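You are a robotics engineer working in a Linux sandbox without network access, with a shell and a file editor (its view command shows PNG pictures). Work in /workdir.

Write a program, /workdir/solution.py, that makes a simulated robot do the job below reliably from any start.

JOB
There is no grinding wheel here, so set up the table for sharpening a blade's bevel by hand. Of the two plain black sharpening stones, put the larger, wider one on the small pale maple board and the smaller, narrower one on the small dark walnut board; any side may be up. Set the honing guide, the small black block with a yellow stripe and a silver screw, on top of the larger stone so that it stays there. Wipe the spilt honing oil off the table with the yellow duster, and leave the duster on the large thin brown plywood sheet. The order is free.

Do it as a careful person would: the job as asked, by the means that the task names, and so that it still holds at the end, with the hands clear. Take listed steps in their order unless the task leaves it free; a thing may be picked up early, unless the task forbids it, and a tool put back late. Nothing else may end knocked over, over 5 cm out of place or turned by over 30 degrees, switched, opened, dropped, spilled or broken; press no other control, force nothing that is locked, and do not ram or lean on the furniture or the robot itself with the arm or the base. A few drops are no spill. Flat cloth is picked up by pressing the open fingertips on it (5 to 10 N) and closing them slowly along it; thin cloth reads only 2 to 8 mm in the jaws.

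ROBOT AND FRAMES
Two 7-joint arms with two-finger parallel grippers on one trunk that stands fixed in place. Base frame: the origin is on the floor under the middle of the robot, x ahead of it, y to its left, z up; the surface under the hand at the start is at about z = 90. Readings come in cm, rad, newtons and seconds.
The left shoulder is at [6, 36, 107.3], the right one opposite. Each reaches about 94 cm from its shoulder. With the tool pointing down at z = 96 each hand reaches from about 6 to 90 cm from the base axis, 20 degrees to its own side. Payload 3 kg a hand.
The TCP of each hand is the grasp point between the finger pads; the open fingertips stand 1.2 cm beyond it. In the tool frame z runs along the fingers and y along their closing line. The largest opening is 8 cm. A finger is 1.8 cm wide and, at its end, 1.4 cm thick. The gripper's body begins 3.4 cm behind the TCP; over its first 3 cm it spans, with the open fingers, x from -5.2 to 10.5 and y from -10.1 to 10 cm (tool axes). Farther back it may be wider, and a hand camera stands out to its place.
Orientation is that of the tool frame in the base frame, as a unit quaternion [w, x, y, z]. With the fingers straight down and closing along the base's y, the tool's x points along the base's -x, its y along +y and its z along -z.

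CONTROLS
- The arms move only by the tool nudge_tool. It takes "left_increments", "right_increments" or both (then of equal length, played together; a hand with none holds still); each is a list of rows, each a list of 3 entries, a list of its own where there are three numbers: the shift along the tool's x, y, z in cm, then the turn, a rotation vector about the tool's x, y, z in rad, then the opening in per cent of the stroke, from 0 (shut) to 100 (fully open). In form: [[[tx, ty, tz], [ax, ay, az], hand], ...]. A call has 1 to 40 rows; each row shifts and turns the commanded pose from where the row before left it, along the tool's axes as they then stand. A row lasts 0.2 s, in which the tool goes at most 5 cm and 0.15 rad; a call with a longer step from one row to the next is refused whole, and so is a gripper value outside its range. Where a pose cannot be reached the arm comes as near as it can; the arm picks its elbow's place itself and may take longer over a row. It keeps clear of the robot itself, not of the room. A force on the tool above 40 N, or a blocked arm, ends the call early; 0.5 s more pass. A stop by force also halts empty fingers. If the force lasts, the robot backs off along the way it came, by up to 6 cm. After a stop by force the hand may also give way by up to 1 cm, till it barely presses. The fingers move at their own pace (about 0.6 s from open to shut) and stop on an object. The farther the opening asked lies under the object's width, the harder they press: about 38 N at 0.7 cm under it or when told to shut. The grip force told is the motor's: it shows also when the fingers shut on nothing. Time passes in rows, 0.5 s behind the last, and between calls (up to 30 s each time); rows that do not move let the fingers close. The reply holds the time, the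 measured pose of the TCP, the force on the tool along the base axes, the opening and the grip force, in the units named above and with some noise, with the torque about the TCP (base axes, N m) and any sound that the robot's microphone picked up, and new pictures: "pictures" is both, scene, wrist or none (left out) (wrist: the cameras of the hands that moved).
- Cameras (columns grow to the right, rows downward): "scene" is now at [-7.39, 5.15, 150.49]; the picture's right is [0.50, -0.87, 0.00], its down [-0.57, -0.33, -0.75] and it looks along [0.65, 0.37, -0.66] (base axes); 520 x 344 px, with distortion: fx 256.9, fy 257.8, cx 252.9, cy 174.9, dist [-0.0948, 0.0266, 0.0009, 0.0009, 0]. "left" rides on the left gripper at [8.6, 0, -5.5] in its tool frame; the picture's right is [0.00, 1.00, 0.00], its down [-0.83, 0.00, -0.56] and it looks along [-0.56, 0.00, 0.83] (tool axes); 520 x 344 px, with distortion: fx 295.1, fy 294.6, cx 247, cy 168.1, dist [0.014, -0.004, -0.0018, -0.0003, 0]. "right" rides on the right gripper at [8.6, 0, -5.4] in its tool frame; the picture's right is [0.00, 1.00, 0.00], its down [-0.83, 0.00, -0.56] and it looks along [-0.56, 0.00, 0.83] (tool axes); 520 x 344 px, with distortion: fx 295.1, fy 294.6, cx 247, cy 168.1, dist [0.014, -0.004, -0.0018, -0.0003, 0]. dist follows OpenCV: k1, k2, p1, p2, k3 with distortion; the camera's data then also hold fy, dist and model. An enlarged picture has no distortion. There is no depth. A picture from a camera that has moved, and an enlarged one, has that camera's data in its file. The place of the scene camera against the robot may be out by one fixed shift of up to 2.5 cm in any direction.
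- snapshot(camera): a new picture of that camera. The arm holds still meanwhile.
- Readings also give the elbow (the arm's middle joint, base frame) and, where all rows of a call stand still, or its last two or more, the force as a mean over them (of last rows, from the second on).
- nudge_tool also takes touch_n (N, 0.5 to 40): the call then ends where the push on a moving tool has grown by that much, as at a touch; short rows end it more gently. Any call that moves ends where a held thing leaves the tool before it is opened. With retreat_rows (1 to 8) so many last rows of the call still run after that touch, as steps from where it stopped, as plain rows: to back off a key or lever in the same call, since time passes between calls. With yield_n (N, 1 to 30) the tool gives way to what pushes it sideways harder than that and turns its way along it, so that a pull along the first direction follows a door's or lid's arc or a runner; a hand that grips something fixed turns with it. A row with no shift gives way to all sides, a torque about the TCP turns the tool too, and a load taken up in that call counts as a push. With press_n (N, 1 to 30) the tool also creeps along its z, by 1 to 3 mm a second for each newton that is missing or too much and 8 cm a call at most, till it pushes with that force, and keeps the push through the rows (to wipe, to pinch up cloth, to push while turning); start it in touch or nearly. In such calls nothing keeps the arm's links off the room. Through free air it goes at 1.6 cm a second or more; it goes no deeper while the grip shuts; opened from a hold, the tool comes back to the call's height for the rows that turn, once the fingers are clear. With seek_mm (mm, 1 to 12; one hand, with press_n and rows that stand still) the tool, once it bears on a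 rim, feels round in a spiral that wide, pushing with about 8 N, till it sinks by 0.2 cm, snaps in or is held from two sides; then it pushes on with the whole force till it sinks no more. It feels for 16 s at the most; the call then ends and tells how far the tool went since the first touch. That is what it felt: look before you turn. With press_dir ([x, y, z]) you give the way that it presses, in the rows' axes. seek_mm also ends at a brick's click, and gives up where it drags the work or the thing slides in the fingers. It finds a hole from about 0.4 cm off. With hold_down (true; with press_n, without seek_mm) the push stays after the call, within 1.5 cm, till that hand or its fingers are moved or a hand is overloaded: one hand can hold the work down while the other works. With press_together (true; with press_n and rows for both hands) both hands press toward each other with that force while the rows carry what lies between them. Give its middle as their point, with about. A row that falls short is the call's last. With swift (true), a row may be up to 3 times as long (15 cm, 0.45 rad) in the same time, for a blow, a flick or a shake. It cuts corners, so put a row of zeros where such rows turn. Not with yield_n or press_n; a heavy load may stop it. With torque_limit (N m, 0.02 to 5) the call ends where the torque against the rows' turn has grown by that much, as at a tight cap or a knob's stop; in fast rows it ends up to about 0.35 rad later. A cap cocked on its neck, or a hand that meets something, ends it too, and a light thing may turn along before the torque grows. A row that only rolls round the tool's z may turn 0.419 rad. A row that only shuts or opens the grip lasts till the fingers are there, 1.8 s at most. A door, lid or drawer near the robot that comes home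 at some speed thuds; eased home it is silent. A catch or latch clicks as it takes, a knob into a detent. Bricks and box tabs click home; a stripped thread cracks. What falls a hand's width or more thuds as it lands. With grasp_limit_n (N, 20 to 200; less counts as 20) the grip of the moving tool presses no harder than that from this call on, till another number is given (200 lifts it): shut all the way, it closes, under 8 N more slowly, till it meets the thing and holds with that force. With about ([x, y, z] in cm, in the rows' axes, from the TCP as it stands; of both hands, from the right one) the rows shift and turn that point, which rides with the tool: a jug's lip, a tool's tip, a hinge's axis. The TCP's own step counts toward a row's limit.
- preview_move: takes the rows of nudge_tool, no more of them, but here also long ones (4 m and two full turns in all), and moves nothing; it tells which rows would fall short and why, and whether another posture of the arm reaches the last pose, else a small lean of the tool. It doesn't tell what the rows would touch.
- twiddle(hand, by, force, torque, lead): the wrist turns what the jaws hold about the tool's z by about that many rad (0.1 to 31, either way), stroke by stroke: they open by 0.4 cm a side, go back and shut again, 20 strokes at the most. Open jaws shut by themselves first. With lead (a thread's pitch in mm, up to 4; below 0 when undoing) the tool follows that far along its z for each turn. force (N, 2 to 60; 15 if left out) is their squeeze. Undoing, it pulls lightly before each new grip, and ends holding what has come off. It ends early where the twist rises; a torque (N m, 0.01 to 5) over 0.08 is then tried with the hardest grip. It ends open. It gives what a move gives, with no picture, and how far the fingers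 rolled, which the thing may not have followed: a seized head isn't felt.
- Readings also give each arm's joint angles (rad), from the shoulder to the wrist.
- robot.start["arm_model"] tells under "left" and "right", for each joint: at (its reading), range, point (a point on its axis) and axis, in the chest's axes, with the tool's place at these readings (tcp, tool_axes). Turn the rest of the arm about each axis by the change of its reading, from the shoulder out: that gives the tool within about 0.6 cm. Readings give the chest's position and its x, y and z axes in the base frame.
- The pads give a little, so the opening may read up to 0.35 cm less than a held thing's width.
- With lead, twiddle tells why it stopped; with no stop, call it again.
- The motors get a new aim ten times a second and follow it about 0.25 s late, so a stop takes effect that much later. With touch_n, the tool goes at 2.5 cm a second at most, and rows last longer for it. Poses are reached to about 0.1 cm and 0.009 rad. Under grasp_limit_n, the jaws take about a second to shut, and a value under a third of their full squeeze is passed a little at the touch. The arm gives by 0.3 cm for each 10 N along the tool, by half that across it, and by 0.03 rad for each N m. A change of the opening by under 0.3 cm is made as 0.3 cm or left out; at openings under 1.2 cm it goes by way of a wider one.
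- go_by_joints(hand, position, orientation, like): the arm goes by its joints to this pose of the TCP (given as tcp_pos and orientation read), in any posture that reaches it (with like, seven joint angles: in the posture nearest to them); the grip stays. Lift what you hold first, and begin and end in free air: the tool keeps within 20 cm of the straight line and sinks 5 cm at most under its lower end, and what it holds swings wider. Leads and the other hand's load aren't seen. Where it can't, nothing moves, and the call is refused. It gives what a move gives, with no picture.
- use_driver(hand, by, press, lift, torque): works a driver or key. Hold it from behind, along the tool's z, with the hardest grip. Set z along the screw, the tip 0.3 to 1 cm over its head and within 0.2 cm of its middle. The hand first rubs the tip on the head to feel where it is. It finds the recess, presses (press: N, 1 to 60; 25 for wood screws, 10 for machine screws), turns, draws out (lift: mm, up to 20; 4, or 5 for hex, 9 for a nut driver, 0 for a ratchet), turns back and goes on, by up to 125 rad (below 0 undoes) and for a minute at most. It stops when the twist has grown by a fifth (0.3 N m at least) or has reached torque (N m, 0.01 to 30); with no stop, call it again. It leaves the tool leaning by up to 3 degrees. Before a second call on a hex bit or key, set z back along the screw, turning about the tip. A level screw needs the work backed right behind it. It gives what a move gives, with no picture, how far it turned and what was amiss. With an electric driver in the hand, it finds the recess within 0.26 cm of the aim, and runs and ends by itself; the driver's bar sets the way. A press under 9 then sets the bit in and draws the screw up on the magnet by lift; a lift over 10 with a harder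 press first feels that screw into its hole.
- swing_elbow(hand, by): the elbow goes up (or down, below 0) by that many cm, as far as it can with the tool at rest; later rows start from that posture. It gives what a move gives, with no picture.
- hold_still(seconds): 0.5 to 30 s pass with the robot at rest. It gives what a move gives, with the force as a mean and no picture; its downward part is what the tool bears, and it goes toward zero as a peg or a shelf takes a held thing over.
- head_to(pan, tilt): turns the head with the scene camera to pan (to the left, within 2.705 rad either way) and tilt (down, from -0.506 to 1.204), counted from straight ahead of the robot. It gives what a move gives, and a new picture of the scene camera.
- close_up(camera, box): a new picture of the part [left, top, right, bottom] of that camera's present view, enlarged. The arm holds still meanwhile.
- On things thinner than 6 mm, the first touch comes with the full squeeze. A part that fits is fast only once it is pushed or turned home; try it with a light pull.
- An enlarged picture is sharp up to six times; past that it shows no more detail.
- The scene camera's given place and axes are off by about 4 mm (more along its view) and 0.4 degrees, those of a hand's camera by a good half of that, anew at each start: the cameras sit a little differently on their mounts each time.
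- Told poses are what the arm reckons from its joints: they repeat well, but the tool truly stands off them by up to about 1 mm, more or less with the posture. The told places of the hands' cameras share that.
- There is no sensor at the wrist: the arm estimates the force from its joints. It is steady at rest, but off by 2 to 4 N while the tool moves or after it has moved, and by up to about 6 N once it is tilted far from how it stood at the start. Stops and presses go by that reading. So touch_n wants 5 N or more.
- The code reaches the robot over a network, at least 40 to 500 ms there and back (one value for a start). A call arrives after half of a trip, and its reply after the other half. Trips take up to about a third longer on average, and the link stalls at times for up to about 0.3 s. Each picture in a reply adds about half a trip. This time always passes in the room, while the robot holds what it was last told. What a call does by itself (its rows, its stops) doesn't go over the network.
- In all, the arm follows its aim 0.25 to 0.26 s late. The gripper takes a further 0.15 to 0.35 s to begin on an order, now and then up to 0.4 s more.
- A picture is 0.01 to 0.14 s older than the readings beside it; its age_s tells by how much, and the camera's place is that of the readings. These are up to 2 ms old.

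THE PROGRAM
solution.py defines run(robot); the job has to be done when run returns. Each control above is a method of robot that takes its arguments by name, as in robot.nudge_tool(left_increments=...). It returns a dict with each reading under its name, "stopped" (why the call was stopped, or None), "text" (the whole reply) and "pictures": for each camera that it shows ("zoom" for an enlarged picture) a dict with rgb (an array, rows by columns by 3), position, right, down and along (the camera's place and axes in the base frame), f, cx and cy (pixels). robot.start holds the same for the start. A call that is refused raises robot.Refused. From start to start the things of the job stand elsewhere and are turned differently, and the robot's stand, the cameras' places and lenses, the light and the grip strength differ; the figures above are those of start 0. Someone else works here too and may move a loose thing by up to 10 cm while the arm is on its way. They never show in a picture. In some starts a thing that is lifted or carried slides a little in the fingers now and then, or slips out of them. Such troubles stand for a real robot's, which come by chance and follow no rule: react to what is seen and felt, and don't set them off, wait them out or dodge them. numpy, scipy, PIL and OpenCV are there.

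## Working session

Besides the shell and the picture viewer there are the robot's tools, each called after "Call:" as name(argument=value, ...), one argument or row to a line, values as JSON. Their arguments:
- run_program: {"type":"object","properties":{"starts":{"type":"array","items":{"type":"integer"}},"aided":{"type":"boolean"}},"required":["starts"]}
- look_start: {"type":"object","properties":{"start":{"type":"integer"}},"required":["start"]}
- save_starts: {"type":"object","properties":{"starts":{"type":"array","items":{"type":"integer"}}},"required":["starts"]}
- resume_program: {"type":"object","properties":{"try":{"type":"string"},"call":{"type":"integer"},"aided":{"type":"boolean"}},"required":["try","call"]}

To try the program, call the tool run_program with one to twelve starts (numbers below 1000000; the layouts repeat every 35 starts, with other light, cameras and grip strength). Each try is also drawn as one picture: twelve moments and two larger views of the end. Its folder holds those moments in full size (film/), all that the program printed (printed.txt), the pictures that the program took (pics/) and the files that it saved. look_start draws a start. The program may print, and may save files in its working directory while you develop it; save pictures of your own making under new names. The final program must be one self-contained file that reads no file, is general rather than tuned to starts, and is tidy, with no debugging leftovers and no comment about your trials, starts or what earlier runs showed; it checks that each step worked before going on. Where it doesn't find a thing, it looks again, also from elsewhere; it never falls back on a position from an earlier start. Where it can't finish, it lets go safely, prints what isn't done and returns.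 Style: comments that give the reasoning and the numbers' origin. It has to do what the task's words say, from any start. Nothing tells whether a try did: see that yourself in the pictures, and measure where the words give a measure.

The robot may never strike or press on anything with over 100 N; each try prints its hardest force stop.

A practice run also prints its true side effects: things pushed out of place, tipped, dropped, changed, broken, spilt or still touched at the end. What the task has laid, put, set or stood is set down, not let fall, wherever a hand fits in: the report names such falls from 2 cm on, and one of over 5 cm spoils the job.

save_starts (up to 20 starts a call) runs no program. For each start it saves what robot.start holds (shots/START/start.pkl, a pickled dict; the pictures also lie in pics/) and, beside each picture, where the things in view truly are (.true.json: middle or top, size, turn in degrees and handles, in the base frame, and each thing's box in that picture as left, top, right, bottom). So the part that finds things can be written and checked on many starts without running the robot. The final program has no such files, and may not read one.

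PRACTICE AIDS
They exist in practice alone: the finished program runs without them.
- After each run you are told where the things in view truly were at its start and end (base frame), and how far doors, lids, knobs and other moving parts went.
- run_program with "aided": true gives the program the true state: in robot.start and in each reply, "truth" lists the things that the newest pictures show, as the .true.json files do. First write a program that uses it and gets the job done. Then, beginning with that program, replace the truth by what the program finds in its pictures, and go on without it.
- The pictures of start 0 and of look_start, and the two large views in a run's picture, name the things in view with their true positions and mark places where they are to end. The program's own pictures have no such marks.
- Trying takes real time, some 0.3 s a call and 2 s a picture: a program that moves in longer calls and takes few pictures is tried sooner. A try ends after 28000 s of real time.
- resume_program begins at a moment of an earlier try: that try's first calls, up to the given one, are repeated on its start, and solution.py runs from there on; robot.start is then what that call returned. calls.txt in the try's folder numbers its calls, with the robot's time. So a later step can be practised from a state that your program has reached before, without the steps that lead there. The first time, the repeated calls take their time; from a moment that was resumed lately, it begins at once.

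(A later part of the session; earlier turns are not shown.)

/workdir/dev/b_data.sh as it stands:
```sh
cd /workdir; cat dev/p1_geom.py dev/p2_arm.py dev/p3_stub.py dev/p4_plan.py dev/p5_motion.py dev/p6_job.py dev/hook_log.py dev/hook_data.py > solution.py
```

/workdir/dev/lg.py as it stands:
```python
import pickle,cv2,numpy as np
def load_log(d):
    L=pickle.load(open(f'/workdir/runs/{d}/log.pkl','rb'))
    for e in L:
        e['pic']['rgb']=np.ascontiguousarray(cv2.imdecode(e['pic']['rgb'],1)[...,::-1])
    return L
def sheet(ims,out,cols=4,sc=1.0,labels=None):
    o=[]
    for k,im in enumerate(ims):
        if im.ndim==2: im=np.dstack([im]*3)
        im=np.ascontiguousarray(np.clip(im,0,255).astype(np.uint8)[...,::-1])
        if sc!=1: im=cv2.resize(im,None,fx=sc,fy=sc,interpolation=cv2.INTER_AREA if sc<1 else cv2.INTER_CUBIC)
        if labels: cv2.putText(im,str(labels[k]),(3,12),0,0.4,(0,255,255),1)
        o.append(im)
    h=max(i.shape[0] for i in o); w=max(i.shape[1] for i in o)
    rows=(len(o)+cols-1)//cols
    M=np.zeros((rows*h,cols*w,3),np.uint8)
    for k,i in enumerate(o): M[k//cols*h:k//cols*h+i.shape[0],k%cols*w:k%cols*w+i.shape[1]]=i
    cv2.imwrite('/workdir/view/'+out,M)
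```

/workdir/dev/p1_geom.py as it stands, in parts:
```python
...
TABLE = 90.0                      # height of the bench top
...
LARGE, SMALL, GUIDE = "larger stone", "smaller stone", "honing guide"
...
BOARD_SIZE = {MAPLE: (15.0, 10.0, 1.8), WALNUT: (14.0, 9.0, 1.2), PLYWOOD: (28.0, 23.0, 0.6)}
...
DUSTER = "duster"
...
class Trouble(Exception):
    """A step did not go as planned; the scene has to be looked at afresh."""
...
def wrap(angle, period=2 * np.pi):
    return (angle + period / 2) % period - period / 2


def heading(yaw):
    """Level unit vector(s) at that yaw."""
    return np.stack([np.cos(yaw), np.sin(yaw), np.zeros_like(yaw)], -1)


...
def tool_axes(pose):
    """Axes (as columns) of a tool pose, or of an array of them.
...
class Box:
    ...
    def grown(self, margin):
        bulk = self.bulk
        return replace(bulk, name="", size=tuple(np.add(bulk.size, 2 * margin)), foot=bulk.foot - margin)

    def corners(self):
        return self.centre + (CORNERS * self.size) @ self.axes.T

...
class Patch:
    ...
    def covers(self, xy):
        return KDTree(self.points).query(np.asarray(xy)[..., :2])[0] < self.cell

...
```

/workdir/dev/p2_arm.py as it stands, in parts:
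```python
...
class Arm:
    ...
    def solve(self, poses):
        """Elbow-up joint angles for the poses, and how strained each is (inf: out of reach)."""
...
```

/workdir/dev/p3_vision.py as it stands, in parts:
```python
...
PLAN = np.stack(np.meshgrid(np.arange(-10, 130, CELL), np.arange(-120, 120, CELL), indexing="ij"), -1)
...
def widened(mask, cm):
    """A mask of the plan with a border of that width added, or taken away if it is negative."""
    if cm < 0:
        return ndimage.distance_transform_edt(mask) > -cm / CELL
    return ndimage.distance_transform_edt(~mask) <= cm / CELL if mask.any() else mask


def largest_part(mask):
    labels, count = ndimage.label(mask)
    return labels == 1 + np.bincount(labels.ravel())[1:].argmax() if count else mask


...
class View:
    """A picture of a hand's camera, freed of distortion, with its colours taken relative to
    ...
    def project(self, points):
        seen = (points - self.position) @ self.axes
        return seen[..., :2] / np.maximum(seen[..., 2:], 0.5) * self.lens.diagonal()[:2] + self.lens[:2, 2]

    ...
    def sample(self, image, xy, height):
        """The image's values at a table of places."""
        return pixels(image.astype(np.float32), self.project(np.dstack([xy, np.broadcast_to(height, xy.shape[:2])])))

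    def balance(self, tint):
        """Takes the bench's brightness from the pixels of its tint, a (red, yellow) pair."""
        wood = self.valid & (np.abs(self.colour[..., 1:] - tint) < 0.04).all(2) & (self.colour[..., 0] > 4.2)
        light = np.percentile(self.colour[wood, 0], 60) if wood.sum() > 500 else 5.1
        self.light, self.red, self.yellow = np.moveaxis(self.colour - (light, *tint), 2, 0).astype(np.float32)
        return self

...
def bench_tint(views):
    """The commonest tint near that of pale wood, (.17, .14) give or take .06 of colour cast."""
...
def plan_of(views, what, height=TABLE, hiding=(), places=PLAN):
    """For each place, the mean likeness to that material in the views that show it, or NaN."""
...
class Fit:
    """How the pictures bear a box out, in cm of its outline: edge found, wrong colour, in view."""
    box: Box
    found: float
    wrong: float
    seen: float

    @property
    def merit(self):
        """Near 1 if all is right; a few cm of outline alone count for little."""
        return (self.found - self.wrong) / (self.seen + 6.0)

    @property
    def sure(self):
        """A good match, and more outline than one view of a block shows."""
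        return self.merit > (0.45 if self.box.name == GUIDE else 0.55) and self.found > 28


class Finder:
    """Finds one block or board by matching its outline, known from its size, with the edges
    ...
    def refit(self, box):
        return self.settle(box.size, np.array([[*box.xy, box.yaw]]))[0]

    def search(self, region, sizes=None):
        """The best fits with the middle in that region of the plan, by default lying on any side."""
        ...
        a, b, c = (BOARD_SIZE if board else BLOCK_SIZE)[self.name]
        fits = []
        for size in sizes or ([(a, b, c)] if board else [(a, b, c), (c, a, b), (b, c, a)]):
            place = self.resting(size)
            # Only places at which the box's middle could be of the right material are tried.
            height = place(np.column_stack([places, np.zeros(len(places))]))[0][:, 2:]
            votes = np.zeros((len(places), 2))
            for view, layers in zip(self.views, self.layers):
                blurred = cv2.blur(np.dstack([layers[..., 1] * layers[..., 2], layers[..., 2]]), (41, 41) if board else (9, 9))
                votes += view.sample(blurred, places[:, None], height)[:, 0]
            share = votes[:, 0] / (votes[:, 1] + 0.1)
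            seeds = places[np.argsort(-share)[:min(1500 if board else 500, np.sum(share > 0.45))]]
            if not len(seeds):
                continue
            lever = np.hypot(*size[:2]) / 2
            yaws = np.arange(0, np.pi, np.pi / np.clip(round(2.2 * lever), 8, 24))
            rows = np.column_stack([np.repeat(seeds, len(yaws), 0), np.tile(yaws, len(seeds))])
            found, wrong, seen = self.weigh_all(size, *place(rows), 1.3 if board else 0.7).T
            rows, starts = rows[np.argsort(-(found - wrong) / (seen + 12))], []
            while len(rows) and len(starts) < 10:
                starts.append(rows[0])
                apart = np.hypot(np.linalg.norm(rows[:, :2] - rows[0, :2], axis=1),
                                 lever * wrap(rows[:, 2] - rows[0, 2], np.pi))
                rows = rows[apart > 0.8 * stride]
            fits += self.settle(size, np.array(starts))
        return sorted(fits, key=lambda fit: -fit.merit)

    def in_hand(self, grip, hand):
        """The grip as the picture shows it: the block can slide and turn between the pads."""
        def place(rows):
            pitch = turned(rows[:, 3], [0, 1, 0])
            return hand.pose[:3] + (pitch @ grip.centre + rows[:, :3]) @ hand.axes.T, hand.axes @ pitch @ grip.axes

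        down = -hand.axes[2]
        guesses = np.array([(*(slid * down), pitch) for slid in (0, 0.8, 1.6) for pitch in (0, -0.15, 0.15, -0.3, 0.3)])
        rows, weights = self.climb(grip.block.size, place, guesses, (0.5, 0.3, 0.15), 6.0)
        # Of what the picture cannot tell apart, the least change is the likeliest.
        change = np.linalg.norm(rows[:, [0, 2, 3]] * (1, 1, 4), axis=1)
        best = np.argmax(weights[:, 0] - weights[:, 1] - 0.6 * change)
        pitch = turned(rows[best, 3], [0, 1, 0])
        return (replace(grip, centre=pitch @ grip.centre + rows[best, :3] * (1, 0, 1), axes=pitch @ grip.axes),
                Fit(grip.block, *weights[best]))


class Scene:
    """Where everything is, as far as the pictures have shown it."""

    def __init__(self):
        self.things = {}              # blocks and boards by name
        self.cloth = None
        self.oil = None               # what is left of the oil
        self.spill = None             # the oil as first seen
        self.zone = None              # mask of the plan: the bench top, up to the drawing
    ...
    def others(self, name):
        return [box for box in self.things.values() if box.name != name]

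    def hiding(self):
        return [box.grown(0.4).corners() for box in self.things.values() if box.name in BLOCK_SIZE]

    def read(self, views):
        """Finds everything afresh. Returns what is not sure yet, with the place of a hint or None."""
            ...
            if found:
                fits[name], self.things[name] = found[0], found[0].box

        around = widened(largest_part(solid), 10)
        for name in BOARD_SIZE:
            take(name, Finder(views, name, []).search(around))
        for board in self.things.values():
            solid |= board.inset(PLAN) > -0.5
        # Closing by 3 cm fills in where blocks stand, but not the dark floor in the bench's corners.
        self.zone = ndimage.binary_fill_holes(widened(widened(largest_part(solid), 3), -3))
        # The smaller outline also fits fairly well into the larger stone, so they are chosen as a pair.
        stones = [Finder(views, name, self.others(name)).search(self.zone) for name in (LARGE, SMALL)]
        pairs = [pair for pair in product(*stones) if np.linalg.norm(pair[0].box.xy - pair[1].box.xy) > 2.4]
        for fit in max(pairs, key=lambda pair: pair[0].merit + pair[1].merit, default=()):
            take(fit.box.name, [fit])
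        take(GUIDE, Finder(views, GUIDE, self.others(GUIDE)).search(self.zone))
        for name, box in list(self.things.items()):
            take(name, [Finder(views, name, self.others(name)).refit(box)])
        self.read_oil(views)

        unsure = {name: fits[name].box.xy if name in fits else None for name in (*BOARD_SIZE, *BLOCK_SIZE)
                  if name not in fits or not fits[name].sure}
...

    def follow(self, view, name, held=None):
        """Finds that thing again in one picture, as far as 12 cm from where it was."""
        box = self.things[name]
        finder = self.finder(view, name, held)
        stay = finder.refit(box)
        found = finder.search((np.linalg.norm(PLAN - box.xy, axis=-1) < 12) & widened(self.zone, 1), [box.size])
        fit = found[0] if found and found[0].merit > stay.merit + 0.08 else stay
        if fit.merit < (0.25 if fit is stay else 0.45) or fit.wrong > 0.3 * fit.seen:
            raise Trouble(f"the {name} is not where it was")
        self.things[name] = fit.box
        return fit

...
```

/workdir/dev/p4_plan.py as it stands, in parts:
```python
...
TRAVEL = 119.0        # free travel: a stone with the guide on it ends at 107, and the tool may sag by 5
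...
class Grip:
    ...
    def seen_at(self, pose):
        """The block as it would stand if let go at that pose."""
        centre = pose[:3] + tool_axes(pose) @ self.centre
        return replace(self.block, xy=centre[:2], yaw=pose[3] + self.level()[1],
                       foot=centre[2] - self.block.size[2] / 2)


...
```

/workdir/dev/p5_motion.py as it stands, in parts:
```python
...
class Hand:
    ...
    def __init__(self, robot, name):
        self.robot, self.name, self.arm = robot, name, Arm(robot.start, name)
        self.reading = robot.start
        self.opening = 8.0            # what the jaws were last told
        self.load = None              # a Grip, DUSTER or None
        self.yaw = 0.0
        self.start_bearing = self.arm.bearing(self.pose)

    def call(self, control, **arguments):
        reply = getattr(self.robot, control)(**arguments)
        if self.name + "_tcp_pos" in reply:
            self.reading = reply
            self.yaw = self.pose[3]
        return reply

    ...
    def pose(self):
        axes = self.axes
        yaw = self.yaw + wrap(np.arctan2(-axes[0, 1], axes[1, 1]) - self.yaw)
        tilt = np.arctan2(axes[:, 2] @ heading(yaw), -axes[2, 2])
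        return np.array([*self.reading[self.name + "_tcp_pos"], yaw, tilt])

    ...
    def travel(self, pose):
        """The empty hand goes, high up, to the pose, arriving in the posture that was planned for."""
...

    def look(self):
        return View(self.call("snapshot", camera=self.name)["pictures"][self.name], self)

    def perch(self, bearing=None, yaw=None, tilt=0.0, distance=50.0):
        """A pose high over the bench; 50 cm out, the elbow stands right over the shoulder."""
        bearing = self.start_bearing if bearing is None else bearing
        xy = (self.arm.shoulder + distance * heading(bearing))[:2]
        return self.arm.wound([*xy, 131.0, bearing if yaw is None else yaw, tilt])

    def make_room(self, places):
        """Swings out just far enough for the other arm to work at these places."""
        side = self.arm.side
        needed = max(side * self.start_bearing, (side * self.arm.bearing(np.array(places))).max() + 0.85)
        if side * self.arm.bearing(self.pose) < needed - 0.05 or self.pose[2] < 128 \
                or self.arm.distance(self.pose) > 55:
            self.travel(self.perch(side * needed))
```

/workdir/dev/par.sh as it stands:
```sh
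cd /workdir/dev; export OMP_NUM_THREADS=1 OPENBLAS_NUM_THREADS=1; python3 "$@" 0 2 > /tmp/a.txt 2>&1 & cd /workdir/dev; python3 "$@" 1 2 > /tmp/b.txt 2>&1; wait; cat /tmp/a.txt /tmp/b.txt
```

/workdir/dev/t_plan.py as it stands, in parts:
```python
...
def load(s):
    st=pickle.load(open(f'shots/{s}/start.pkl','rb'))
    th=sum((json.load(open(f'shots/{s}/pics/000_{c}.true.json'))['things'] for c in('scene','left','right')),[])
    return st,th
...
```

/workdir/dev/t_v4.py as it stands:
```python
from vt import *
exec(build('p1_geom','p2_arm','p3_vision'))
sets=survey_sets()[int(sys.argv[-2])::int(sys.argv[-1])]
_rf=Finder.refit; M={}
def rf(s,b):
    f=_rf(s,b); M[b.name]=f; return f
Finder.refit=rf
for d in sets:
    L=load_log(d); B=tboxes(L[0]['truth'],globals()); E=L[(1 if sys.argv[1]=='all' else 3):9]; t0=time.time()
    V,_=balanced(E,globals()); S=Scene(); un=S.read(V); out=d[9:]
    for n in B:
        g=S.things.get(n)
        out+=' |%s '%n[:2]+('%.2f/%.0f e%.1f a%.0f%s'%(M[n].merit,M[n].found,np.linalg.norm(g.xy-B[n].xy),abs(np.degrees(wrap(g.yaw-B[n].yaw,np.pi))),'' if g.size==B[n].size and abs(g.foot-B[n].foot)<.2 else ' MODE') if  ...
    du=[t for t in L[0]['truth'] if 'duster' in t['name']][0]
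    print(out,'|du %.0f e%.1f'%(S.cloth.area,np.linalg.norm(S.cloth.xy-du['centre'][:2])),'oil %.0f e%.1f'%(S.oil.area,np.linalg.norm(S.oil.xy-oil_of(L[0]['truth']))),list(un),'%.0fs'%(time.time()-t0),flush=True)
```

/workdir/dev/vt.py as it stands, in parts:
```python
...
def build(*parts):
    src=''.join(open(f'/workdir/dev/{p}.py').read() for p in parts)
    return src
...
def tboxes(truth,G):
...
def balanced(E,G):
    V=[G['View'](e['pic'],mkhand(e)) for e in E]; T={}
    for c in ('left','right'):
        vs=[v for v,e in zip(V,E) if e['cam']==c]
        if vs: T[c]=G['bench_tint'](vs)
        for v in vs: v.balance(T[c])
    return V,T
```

```bash
cd /workdir/dev; cat > t_c4.py <<'E'
from vt import *
exec(build('p1_geom','p2_arm','p3_vision'))
L=load_log('006_start39'); B=tboxes(L[0]['truth'],globals()); E=L[1:9]
V,_=balanced(E,globals()); S=Scene(); un=S.read(V); print(un,B[GUIDE].xy)
f=Finder(V,GUIDE,S.others(GUIDE)).refit(B[GUIDE]); print(f.merit,f.found,f.wrong,f.seen,f.box.xy)
ij=np.round((B[GUIDE].xy-PLAN[0,0])/CELL).astype(int); print(S.zone[tuple(ij)])
z=np.dstack([np.nan_to_num(plan_of(V,'bench'),nan=.3)*255,S.zone*120,S.zone*0]).astype(np.uint8); z=np.ascontiguousarray(z); cv2.circle(z,(int(ij[1]),int(ij[0])),5,(0,0,255),1)
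ims=[z]
for e,v in zip(E,V):
    im=cv2.undistort(e['pic']['rgb'],v.lens,np.array(e['pic']['dist']))
    cv2.polylines(im,[cv2.convexHull(np.clip(v.project(B[GUIDE].corners()),-5000,5000).astype(np.int32))],True,(0,255,0),1); ims.append(im)
sheet(ims,'c4.png',3,0.7)
E
python3 t_c4.py
```

```text
{'honing guide': array([18.944, 24.217])} [22.5 17.1]
0.7008845367810055 34.22550079024866 0.2652944410216644 42.453353679620434 [22.71   16.9425]
False
```

View /workdir/view/c4.png

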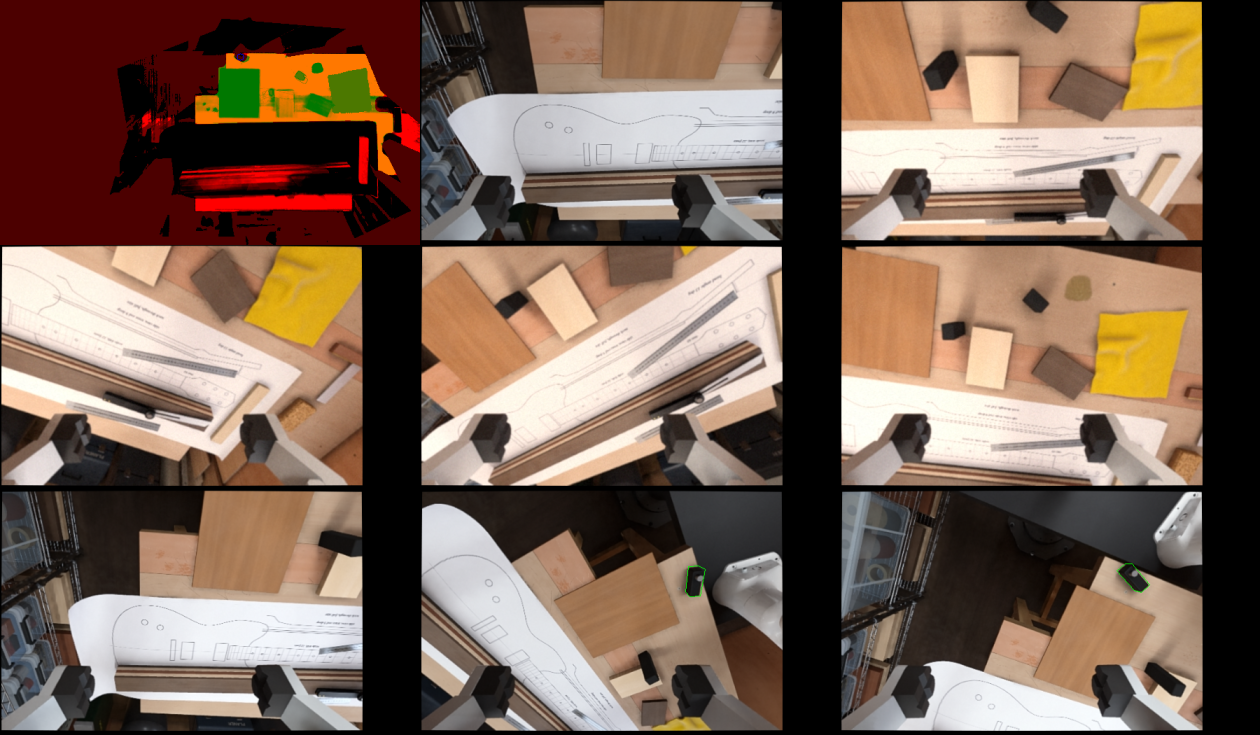

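```bash
cd /workdir/dev; python3 - <<'E'
import re
s=open('p3_vision.py').read()
# zone
s=s.replace("""        # Closing by 3 cm fills in where blocks stand, but not the dark floor in the bench's corners.
        self.zone = ndimage.binary_fill_holes(widened(widened(largest_part(solid), 3), -3))
""","""        # Closing fills the notch that a block near the edge leaves, yet takes in little of the dark floor.
        self.zone = ndimage.binary_fill_holes(widened(widened(largest_part(solid), 7), -7))
""")
# drop in_hand
a=s.index("    def in_hand(self"); b=s.index("class Scene:")
s=s[:a].rstrip()+"\n\n\n"+s[b:]
# seeds: hidden middle may be of the material
s=s.replace("""                blurred = cv2.blur(np.dstack([layers[..., 1] * layers[..., 2], layers[..., 2]]), (41, 41) if board else (9, 9))
                votes += view.sample(blurred, places[:, None], height)[:, 0]
""","""                shown = view.valid if board else layers[..., 2]
                could = np.where(layers[..., 2], layers[..., 1], 0.8) * shown       # a board may be covered
                blurred = cv2.blur(np.dstack([could, shown]).astype(np.float32), (41, 41) if board else (9, 9))
                votes += view.sample(blurred, places[:, None], height)[:, 0]
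""")
open('p3_vision.py','w').write(s)
E
sh par.sh t_c3.py | grep -v stayed; sh par.sh t_v4.py all
```

```text
0 22 |la 0.92/80 e0.5 a1 |ma 0.96/179 e0.2 a1 |sm 0.91/65 e0.3 a2 |wa 0.93/150 e0.8 a0 |ho 0.60/52 e0.6 a1 |pl 0.86/324 e0.3 a0 |du 472 on0.00 oil 33.46000000000001 []
0 35 |la 0.91/79 e0.5 a1 |ma 0.95/180 e0.3 a1 |sm 0.91/58 e0.5 a0 |wa 0.93/129 e0.7 a1 |ho 0.59/51 e0.6 a1 |pl 0.88/331 e0.4 a0 |du 161 on1.00 oil 0.0 []
0 46 |la 0.88/51 e0.4 a3 |ma 0.96/166 e0.2 a1 |sm 0.91/58 e0.5 a0 |wa 0.91/126 e0.7 a1 |ho 0.68/28 e0.4 a1 |pl 0.86/318 e0.4 a0 |du 161 on1.00 oil 0.0 []
13 21 |la 0.91/71 e0.1 a0 |ma 0.94/129 e0.2 a1 |sm 0.91/78 e0.2 a2 |wa 0.94/123 e0.2 a1 |ho 0.82/54 e0.2 a0 |pl 0.91/226 e0.2 a0 |du 137 on1.00 oil 0.0 []
13 37 |la 0.88/48 e0.2 a3 |ma 0.96/135 e0.1 a2 |sm 0.85/50 e0.3 a2 |wa 0.92/85 e0.2 a2 |ho 0.77/28 e0.1 a2 |pl 0.91/230 e0.3 a0 |du 137 on1.00 oil 0.0 []
1 26 |la 0.89/107 e0.2 a5 |ma 0.96/170 e0.2 a1 |sm 0.94/103 e0.4 a0 |wa 0.95/154 e0.7 a1 |ho 0.65/69 e0.1 a2 |pl 0.94/317 e0.2 a0 |du 136 on1.00 oil 0.0 []
1 37 |la 0.93/83 e0.2 a8 |ma 0.96/167 e0.2 a1 |sm 0.93/93 e0.5 a0 |wa 0.95/136 e0.6 a1 |ho 0.73/32 e0.2 a1 |pl 0.93/316 e0.1 a0 |du 136 on1.00 oil 0.0 []
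18 16 |la 0.75/43 e0.4 a3 |ma 0.93/168 e0.3 a0 |sm 0.73/63 e0.4 a8 |wa 0.88/132 e0.4 a0 |ho 0.86/70 e0.5 a1 |pl 0.86/310 e0.5 a0 |du 177 on1.00 oil 0.0 []
18 43 |la 0.88/43 e0.3 a1 |ma 0.95/147 e0.2 a0 |sm 0.92/71 e0.3 a2 |wa 0.89/129 e0.3 a0 |ho 0.60/15 e0.1 a2 |pl 0.85/303 e0.5 a0 |du 178 on1.00 oil 0.0 ['honing guide']
2 |la 0.94/149 e0.1 a1 |ma 0.96/265 e0.2 a1 |sm 0.88/92 e0.2 a3 |wa 0.97/269 e0.1 a1 |ho 0.72/105 e0.3 a1 |pl 0.92/347 e0.2 a0 |du 476 e0.2 oil 29 e1.9 [] 7s
4 |la 0.80/29 e0.2 a2 |ma 0.98/261 e0.1 a1 |sm 0.90/118 e0.3 a8 |wa 0.89/181 e0.2 a1 |ho 0.71/34 e0.2 a0 |pl 0.84/406 e0.2 a0 |du 450 e0.2 oil 30 e1.9 [] 6s
6 |la 0.87/133 e0.1 a8 |ma 0.94/238 e0.2 a1 |sm 0.94/127 e0.3 a4 |wa 0.93/168 e0.5 a1 |ho 0.72/99 e0.1 a1 |pl 0.89/342 e0.3 a1 |du 476 e1.0 oil 27 e1.6 [] 7s
8 |la 0.92/129 e0.3 a3 |ma 0.98/281 e0.5 a0 |sm 0.89/115 e0.2 a4 |wa 0.96/241 e0.8 a0 |ho 0.78/80 e0.3 a1 |pl 0.90/483 e0.7 a1 |du 468 e0.6 oil 30 e1.5 [] 7s
10 |la 0.95/148 e0.1 a3 |ma 0.97/272 e0.3 a1 |sm 0.94/136 e0.2 a3 |wa 0.96/266 e0.2 a1 |ho 0.91/72 e0.3 a0 |pl 0.93/354 e0.3 a0 |du 472 e0.4 oil 29 e2.1 [] 7s
14 |la 0.96/157 e0.2 a3 |ma 0.98/281 e0.1 a0 |sm 0.96/160 e0.3 a4 |wa 0.94/158 e0.4 a2 |ho 0.87/122 e0.3 a0 |pl 0.94/429 e0.2 a0 |du 441 e0.5 oil 27 e1.8 [] 7s
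35 |la 0.95/132 e0.2 a0 |ma 0.97/250 e0.4 a0 |sm 0.87/45 e0.3 a6 |wa 0.91/241 e0.4 a0 |ho 0.83/61 e0.5 a0 |pl 0.88/425 e0.7 a1 |du 473 e0.3 oil 28 e1.8 [] 7s
39 |la 0.83/29 e0.6 a1 |ma 0.97/246 e0.4 a0 |sm 0.93/119 e0.3 a5 |wa 0.93/174 e0.8 a0 |ho 0.72/35 e0.2 a0 |pl 0.86/416 e0.1 a1 |du 445 e1.0 oil 31 e2.2 [] 7s
44 |la 0.92/74 e0.3 a0 |ma 0.97/281 e0.2 a0 |sm 0.94/127 e0.2 a2 |wa 0.97/243 e0.4 a1 |ho 0.81/108 e0.2 a1 |pl 0.94/341 e0.3 a0 |du 462 e0.6 oil 28 e1.7 [] 7s
47 |la 0.95/119 e0.1 a4 |ma 0.96/142 e0.3 a0 |sm 0.86/36 e0.1 a1 |wa 0.95/219 e0.4 a0 |ho 0.72/61 e0.1 a1 |pl 0.90/503 e0.2 a0 |du 479 e0.2 oil 30 e1.5 [] 6s
51 |la 0.95/178 e0.2 a2 |ma 0.93/260 e0.1 a1 |sm 0.93/143 e0.2 a6 |wa 0.93/154 e0.3 a1 |ho 0.78/122 e0.1 a0 |pl 0.94/349 e0.1 a0 |du 466 e0.5 oil 29 e1.7 [] 7s
53 |la 0.87/85 e0.4 a3 |ma 0.89/307 e0.6 a1 |sm 0.92/101 e0.5 a4 |wa 0.95/149 e0.3 a0 |ho 0.81/93 e0.5 a1 |pl 0.90/575 e0.4 a0 |du 464 e0.4 oil 31 e1.7 [] 7s
3 |la 0.95/138 e0.3 a2 |ma 0.98/263 e0.3 a2 |sm 0.93/143 e0.2 a4 |wa 0.93/174 e0.7 a1 |ho 0.81/91 e0.3 a0 |pl 0.95/359 e0.5 a1 |du 447 e0.7 oil 28 e1.8 [] 7s
5 |la 0.94/166 e0.1 a3 |ma 0.98/299 e0.4 a0 |sm 0.88/115 e0.3 a2 |wa 0.94/164 e0.7 a1 |ho 0.85/79 e0.3 a0 |pl 0.93/381 e0.3 a0 |du 456 e0.4 oil 28 e1.7 [] 6s
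7 |la 0.95/130 e0.3 a0 |ma 0.98/255 e0.4 a1 |sm 0.95/133 e0.3 a1 |wa 0.92/241 e0.6 a1 |ho 0.88/105 e0.4 a1 |pl 0.88/428 e0.6 a1 |du 471 e0.6 oil 30 e1.5 [] 7s
9 |la 0.94/94 e0.1 a2 |ma 0.98/280 e0.1 a1 |sm 0.92/123 e0.1 a6 |wa 0.96/260 e0.5 a1 |ho 0.82/81 e0.4 a1 |pl 0.93/366 e0.1 a0 |du 468 e0.9 oil 29 e1.4 [] 7s
11 |la 0.76/71 e0.2 a13 |ma 0.98/336 e0.2 a1 |sm 0.94/127 e0.1 a4 |wa 0.94/235 e0.6 a0 |ho 0.60/48 e0.5 a1 |pl 0.87/411 e0.4 a0 |du 458 e0.8 oil 28 e1.7 [] 7s
15 |la 0.80/73 e0.1 a9 |ma 0.96/277 e0.2 a0 |sm 0.89/134 e0.1 a2 |wa 0.95/199 e0.6 a1 |ho 0.63/106 e0.1 a2 |pl 0.93/342 e0.3 a1 |du 464 e0.7 oil 29 e1.8 [] 7s
36 |la 0.94/153 e0.2 a2 |ma 0.97/307 e0.0 a0 |sm 0.95/172 e0.2 a8 |wa 0.95/219 e0.5 a1 |ho 0.71/136 e0.1 a1 |pl 0.93/434 e0.1 a0 |du 469 e0.9 oil 29 e1.4 [] 7s
42 |la 0.89/118 e0.2 a8 |ma 0.98/292 e0.2 a0 |sm 0.94/121 e0.3 a1 |wa 0.91/232 e0.3 a1 |ho 0.88/105 e0.1 a0 |pl 0.88/455 e0.4 a1 |du 469 e0.3 oil 30 e2.0 [] 7s
45 |la 0.94/133 e0.2 a6 |ma 0.97/265 e0.4 a0 |sm 0.90/111 e0.3 a11 |wa 0.94/242 e0.1 a0 |ho 0.88/80 e0.3 a1 |pl 0.93/372 e0.3 a0 |du 464 e0.5 oil 28 e2.1 [] 7s
48 |la 0.95/158 e0.2 a0 |ma 0.97/222 e0.3 a1 |sm 0.93/124 e0.5 a4 |wa 0.96/261 e0.4 a0 |ho 0.82/74 e0.4 a0 |pl 0.92/304 e0.5 a1 |du 464 e0.9 oil 28 e1.5 [] 8s
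52 |la 0.95/152 e0.2 a0 |ma 0.92/241 e0.3 a0 |sm 0.95/123 e0.2 a1 |wa 0.98/287 e0.5 a1 |ho 0.66/67 e0.3 a0 |pl 0.90/375 e0.3 a0 |du 468 e0.7 oil 29 e1.7 [] 7s
54 |la 0.67/63 e0.3 a5 |ma 0.93/287 e0.3 a0 |sm 0.81/125 e0.3 a2 |wa 0.94/142 e0.6 a0 |ho 0.58/11 e71.8 a68 MODE |pl 0.92/348 e0.2 a0 |du 445 e1.1 oil 29 e1.5 ['honing guide'] 7s
```

```bash
cd /workdir/dev; python3 - <<'E'
s=open('p3_vision.py').read()
s=s.replace("""    @property
    def sure(self):
        \"\"\"A good match, and more outline than one view of a block shows.\"\"\"
        return self.merit > (0.45 if self.box.name == GUIDE else 0.55) and self.found > 28
""","""    @property
    def rank(self):
        \"\"\"The merit with more weight on how much was seen, for choosing between rival places.\"\"\"
        return (self.found - self.wrong) / (self.seen + 18.0)

    @property
    def sure(self):
        \"\"\"A good match, and more outline than one view of a block shows (up to 20 cm).\"\"\"
        return self.merit > (0.45 if self.box.name == GUIDE else 0.55) and self.found > 24
""")
s=s.replace("return sorted(fits, key=lambda fit: -fit.merit)","return sorted(fits, key=lambda fit: -fit.rank)")
s=s.replace("key=lambda pair: pair[0].merit + pair[1].merit","key=lambda pair: pair[0].rank + pair[1].rank")
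a=s.index("    def follow(self, view")
s=s[:a]+'''    def finder(self, view, name, hand):
        """A finder for one close picture, in which whatever the hand holds hides some of the scene."""
        if not isinstance(hand.load, Grip):
            return Finder([view], name, self.others(name))
        others = [box for box in self.others(name) if box.name != hand.load.block.name]
        return Finder([view], name, others, [hand.load.seen_at(hand.pose).grown(0.3).corners()])

    def follow(self, view, name, hand):
        """Finds that thing again in one picture, as far as 12 cm from where it was."""
        box = self.things[name]
        finder = self.finder(view, name, hand)
        stay = finder.refit(box)
        found = finder.search((np.linalg.norm(PLAN - box.xy, axis=-1) < 12) & widened(self.zone, 1), [box.size])
        fit = found[0] if found and found[0].merit > max(0.45, stay.merit + 0.15) else stay
        if fit.merit < 0.25 or fit.wrong > 0.3 * fit.seen:
            raise Trouble(f"the {name} is not where it was")
        self.things[name] = fit.box

    def gone(self, view, name, hand):
        """Does the picture clearly show that the thing is no longer in its place?"""
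        fit = self.finder(view, name, hand).refit(self.things[name])
        if name in BOARD_SIZE:
            return fit.seen > 20 and fit.found < 0.35 * fit.seen
        return fit.seen > 10 and fit.wrong > 0.45 * fit.seen

    def duster_stayed(self, view):
        """Is there cloth where it should be, and no more than a fringe of it elsewhere?"""
        yellow, should = plan_of([view], DUSTER, TABLE + 1, self.hiding()), self.cloth.covers(PLAN)
        return (np.sum((yellow < 0.5) & widened(should, -1.5)) + np.sum((yellow > 0.5) & ~widened(should, 2.0))
                < 0.04 * should.sum())
'''
open('p3_vision.py','w').write(s)

s=open('p5_motion.py').read()
s=s.replace("""        self.start_bearing = self.arm.bearing(self.pose)
""","""        self.start_bearing = self.arm.bearing(self.pose)
        self.first_view = View(robot.start["pictures"][name], self)
        self.tint = bench_tint([self.first_view])
""")
a=s.index("    def look(self)")
s=s[:a]+'''    def look(self):
        return View(self.call("snapshot", camera=self.name)["pictures"][self.name], self).balance(self.tint)

    def perch(self, bearing, distance=50.0, height=131.0, yaw=None, tilt=0.0):
        """A pose high over the bench; 50 cm out, the elbow stands right over the shoulder."""
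        xy = (self.arm.shoulder + distance * heading(bearing))[:2]
        return self.arm.wound([*xy, height, bearing if yaw is None else yaw, tilt])

    def stations(self, sway):
        """Three poses from which this hand's camera covers its side of the bench: outward,
        inward, and back toward the robot."""
        bearing = self.start_bearing + sway
        return [self.perch(bearing, distance, 134.0, bearing / 2 + self.arm.side * outward, tilt)
                for distance, outward, tilt in ((52, 0.3, -0.1), (46, -0.7, -0.1), (38, 0.0, -0.35))]

    def make_room(self, places):
        """Swings out just far enough for the other arm to work at these places."""
        side = self.arm.side
        needed = max(side * self.start_bearing, (side * self.arm.bearing(np.array(places))).max() + 0.85)
        if side * self.arm.bearing(self.pose) < needed - 0.05 or self.pose[2] < 128 \\
                or self.arm.distance(self.pose) > 55:
            self.travel(self.perch(side * needed))
'''
open('p5_motion.py','w').write(s)

s=open('p4_plan.py').read()
s+='''

def sightings(arms, xy):
    """(arm, poses) for up to two near pictures of a place, from different sides."""
    camera, ray = np.array([8.6, 0.0, -5.5]), np.array([-0.4, 0.0, 0.92])      # the ray passes over the fingers
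    poses = np.array([(*xy, TRAVEL + 3, yaw, tilt) for yaw in np.arange(12) * np.pi / 6 for tilt in (0, -0.2, 0.2)])
    eyes, rays = tool_axes(poses) @ camera, tool_axes(poses) @ ray
    poses[:, :2] -= (eyes + rays * ((TABLE + 4 - poses[:, 2] - eyes[:, 2]) / rays[:, 2])[:, None])[:, :2]
    best = (np.inf, None, [])
    for arm in arms:
        wound = arm.wound(poses)
        cost = arm.solve(wound)[1] + np.abs(wound[:, 4]) + 0.3 * np.abs(wound[:, 3] - arm.bearing(wound))
        first = cost.argmin()
        other = np.where(np.abs(wrap(wound[:, 3] - wound[first, 3])) > 1.0, cost, np.inf)
        if cost[first] < best[0]:
            best = (cost[first], arm, [wound[first]] + [wound[other.argmin()]] * int(np.isfinite(other.min())))
    return best[1:]
'''
open('p4_plan.py','w').write(s)
E
grep -n "Grip" p3_vision.py
```

```text
355:        if not isinstance(hand.load, Grip):
```

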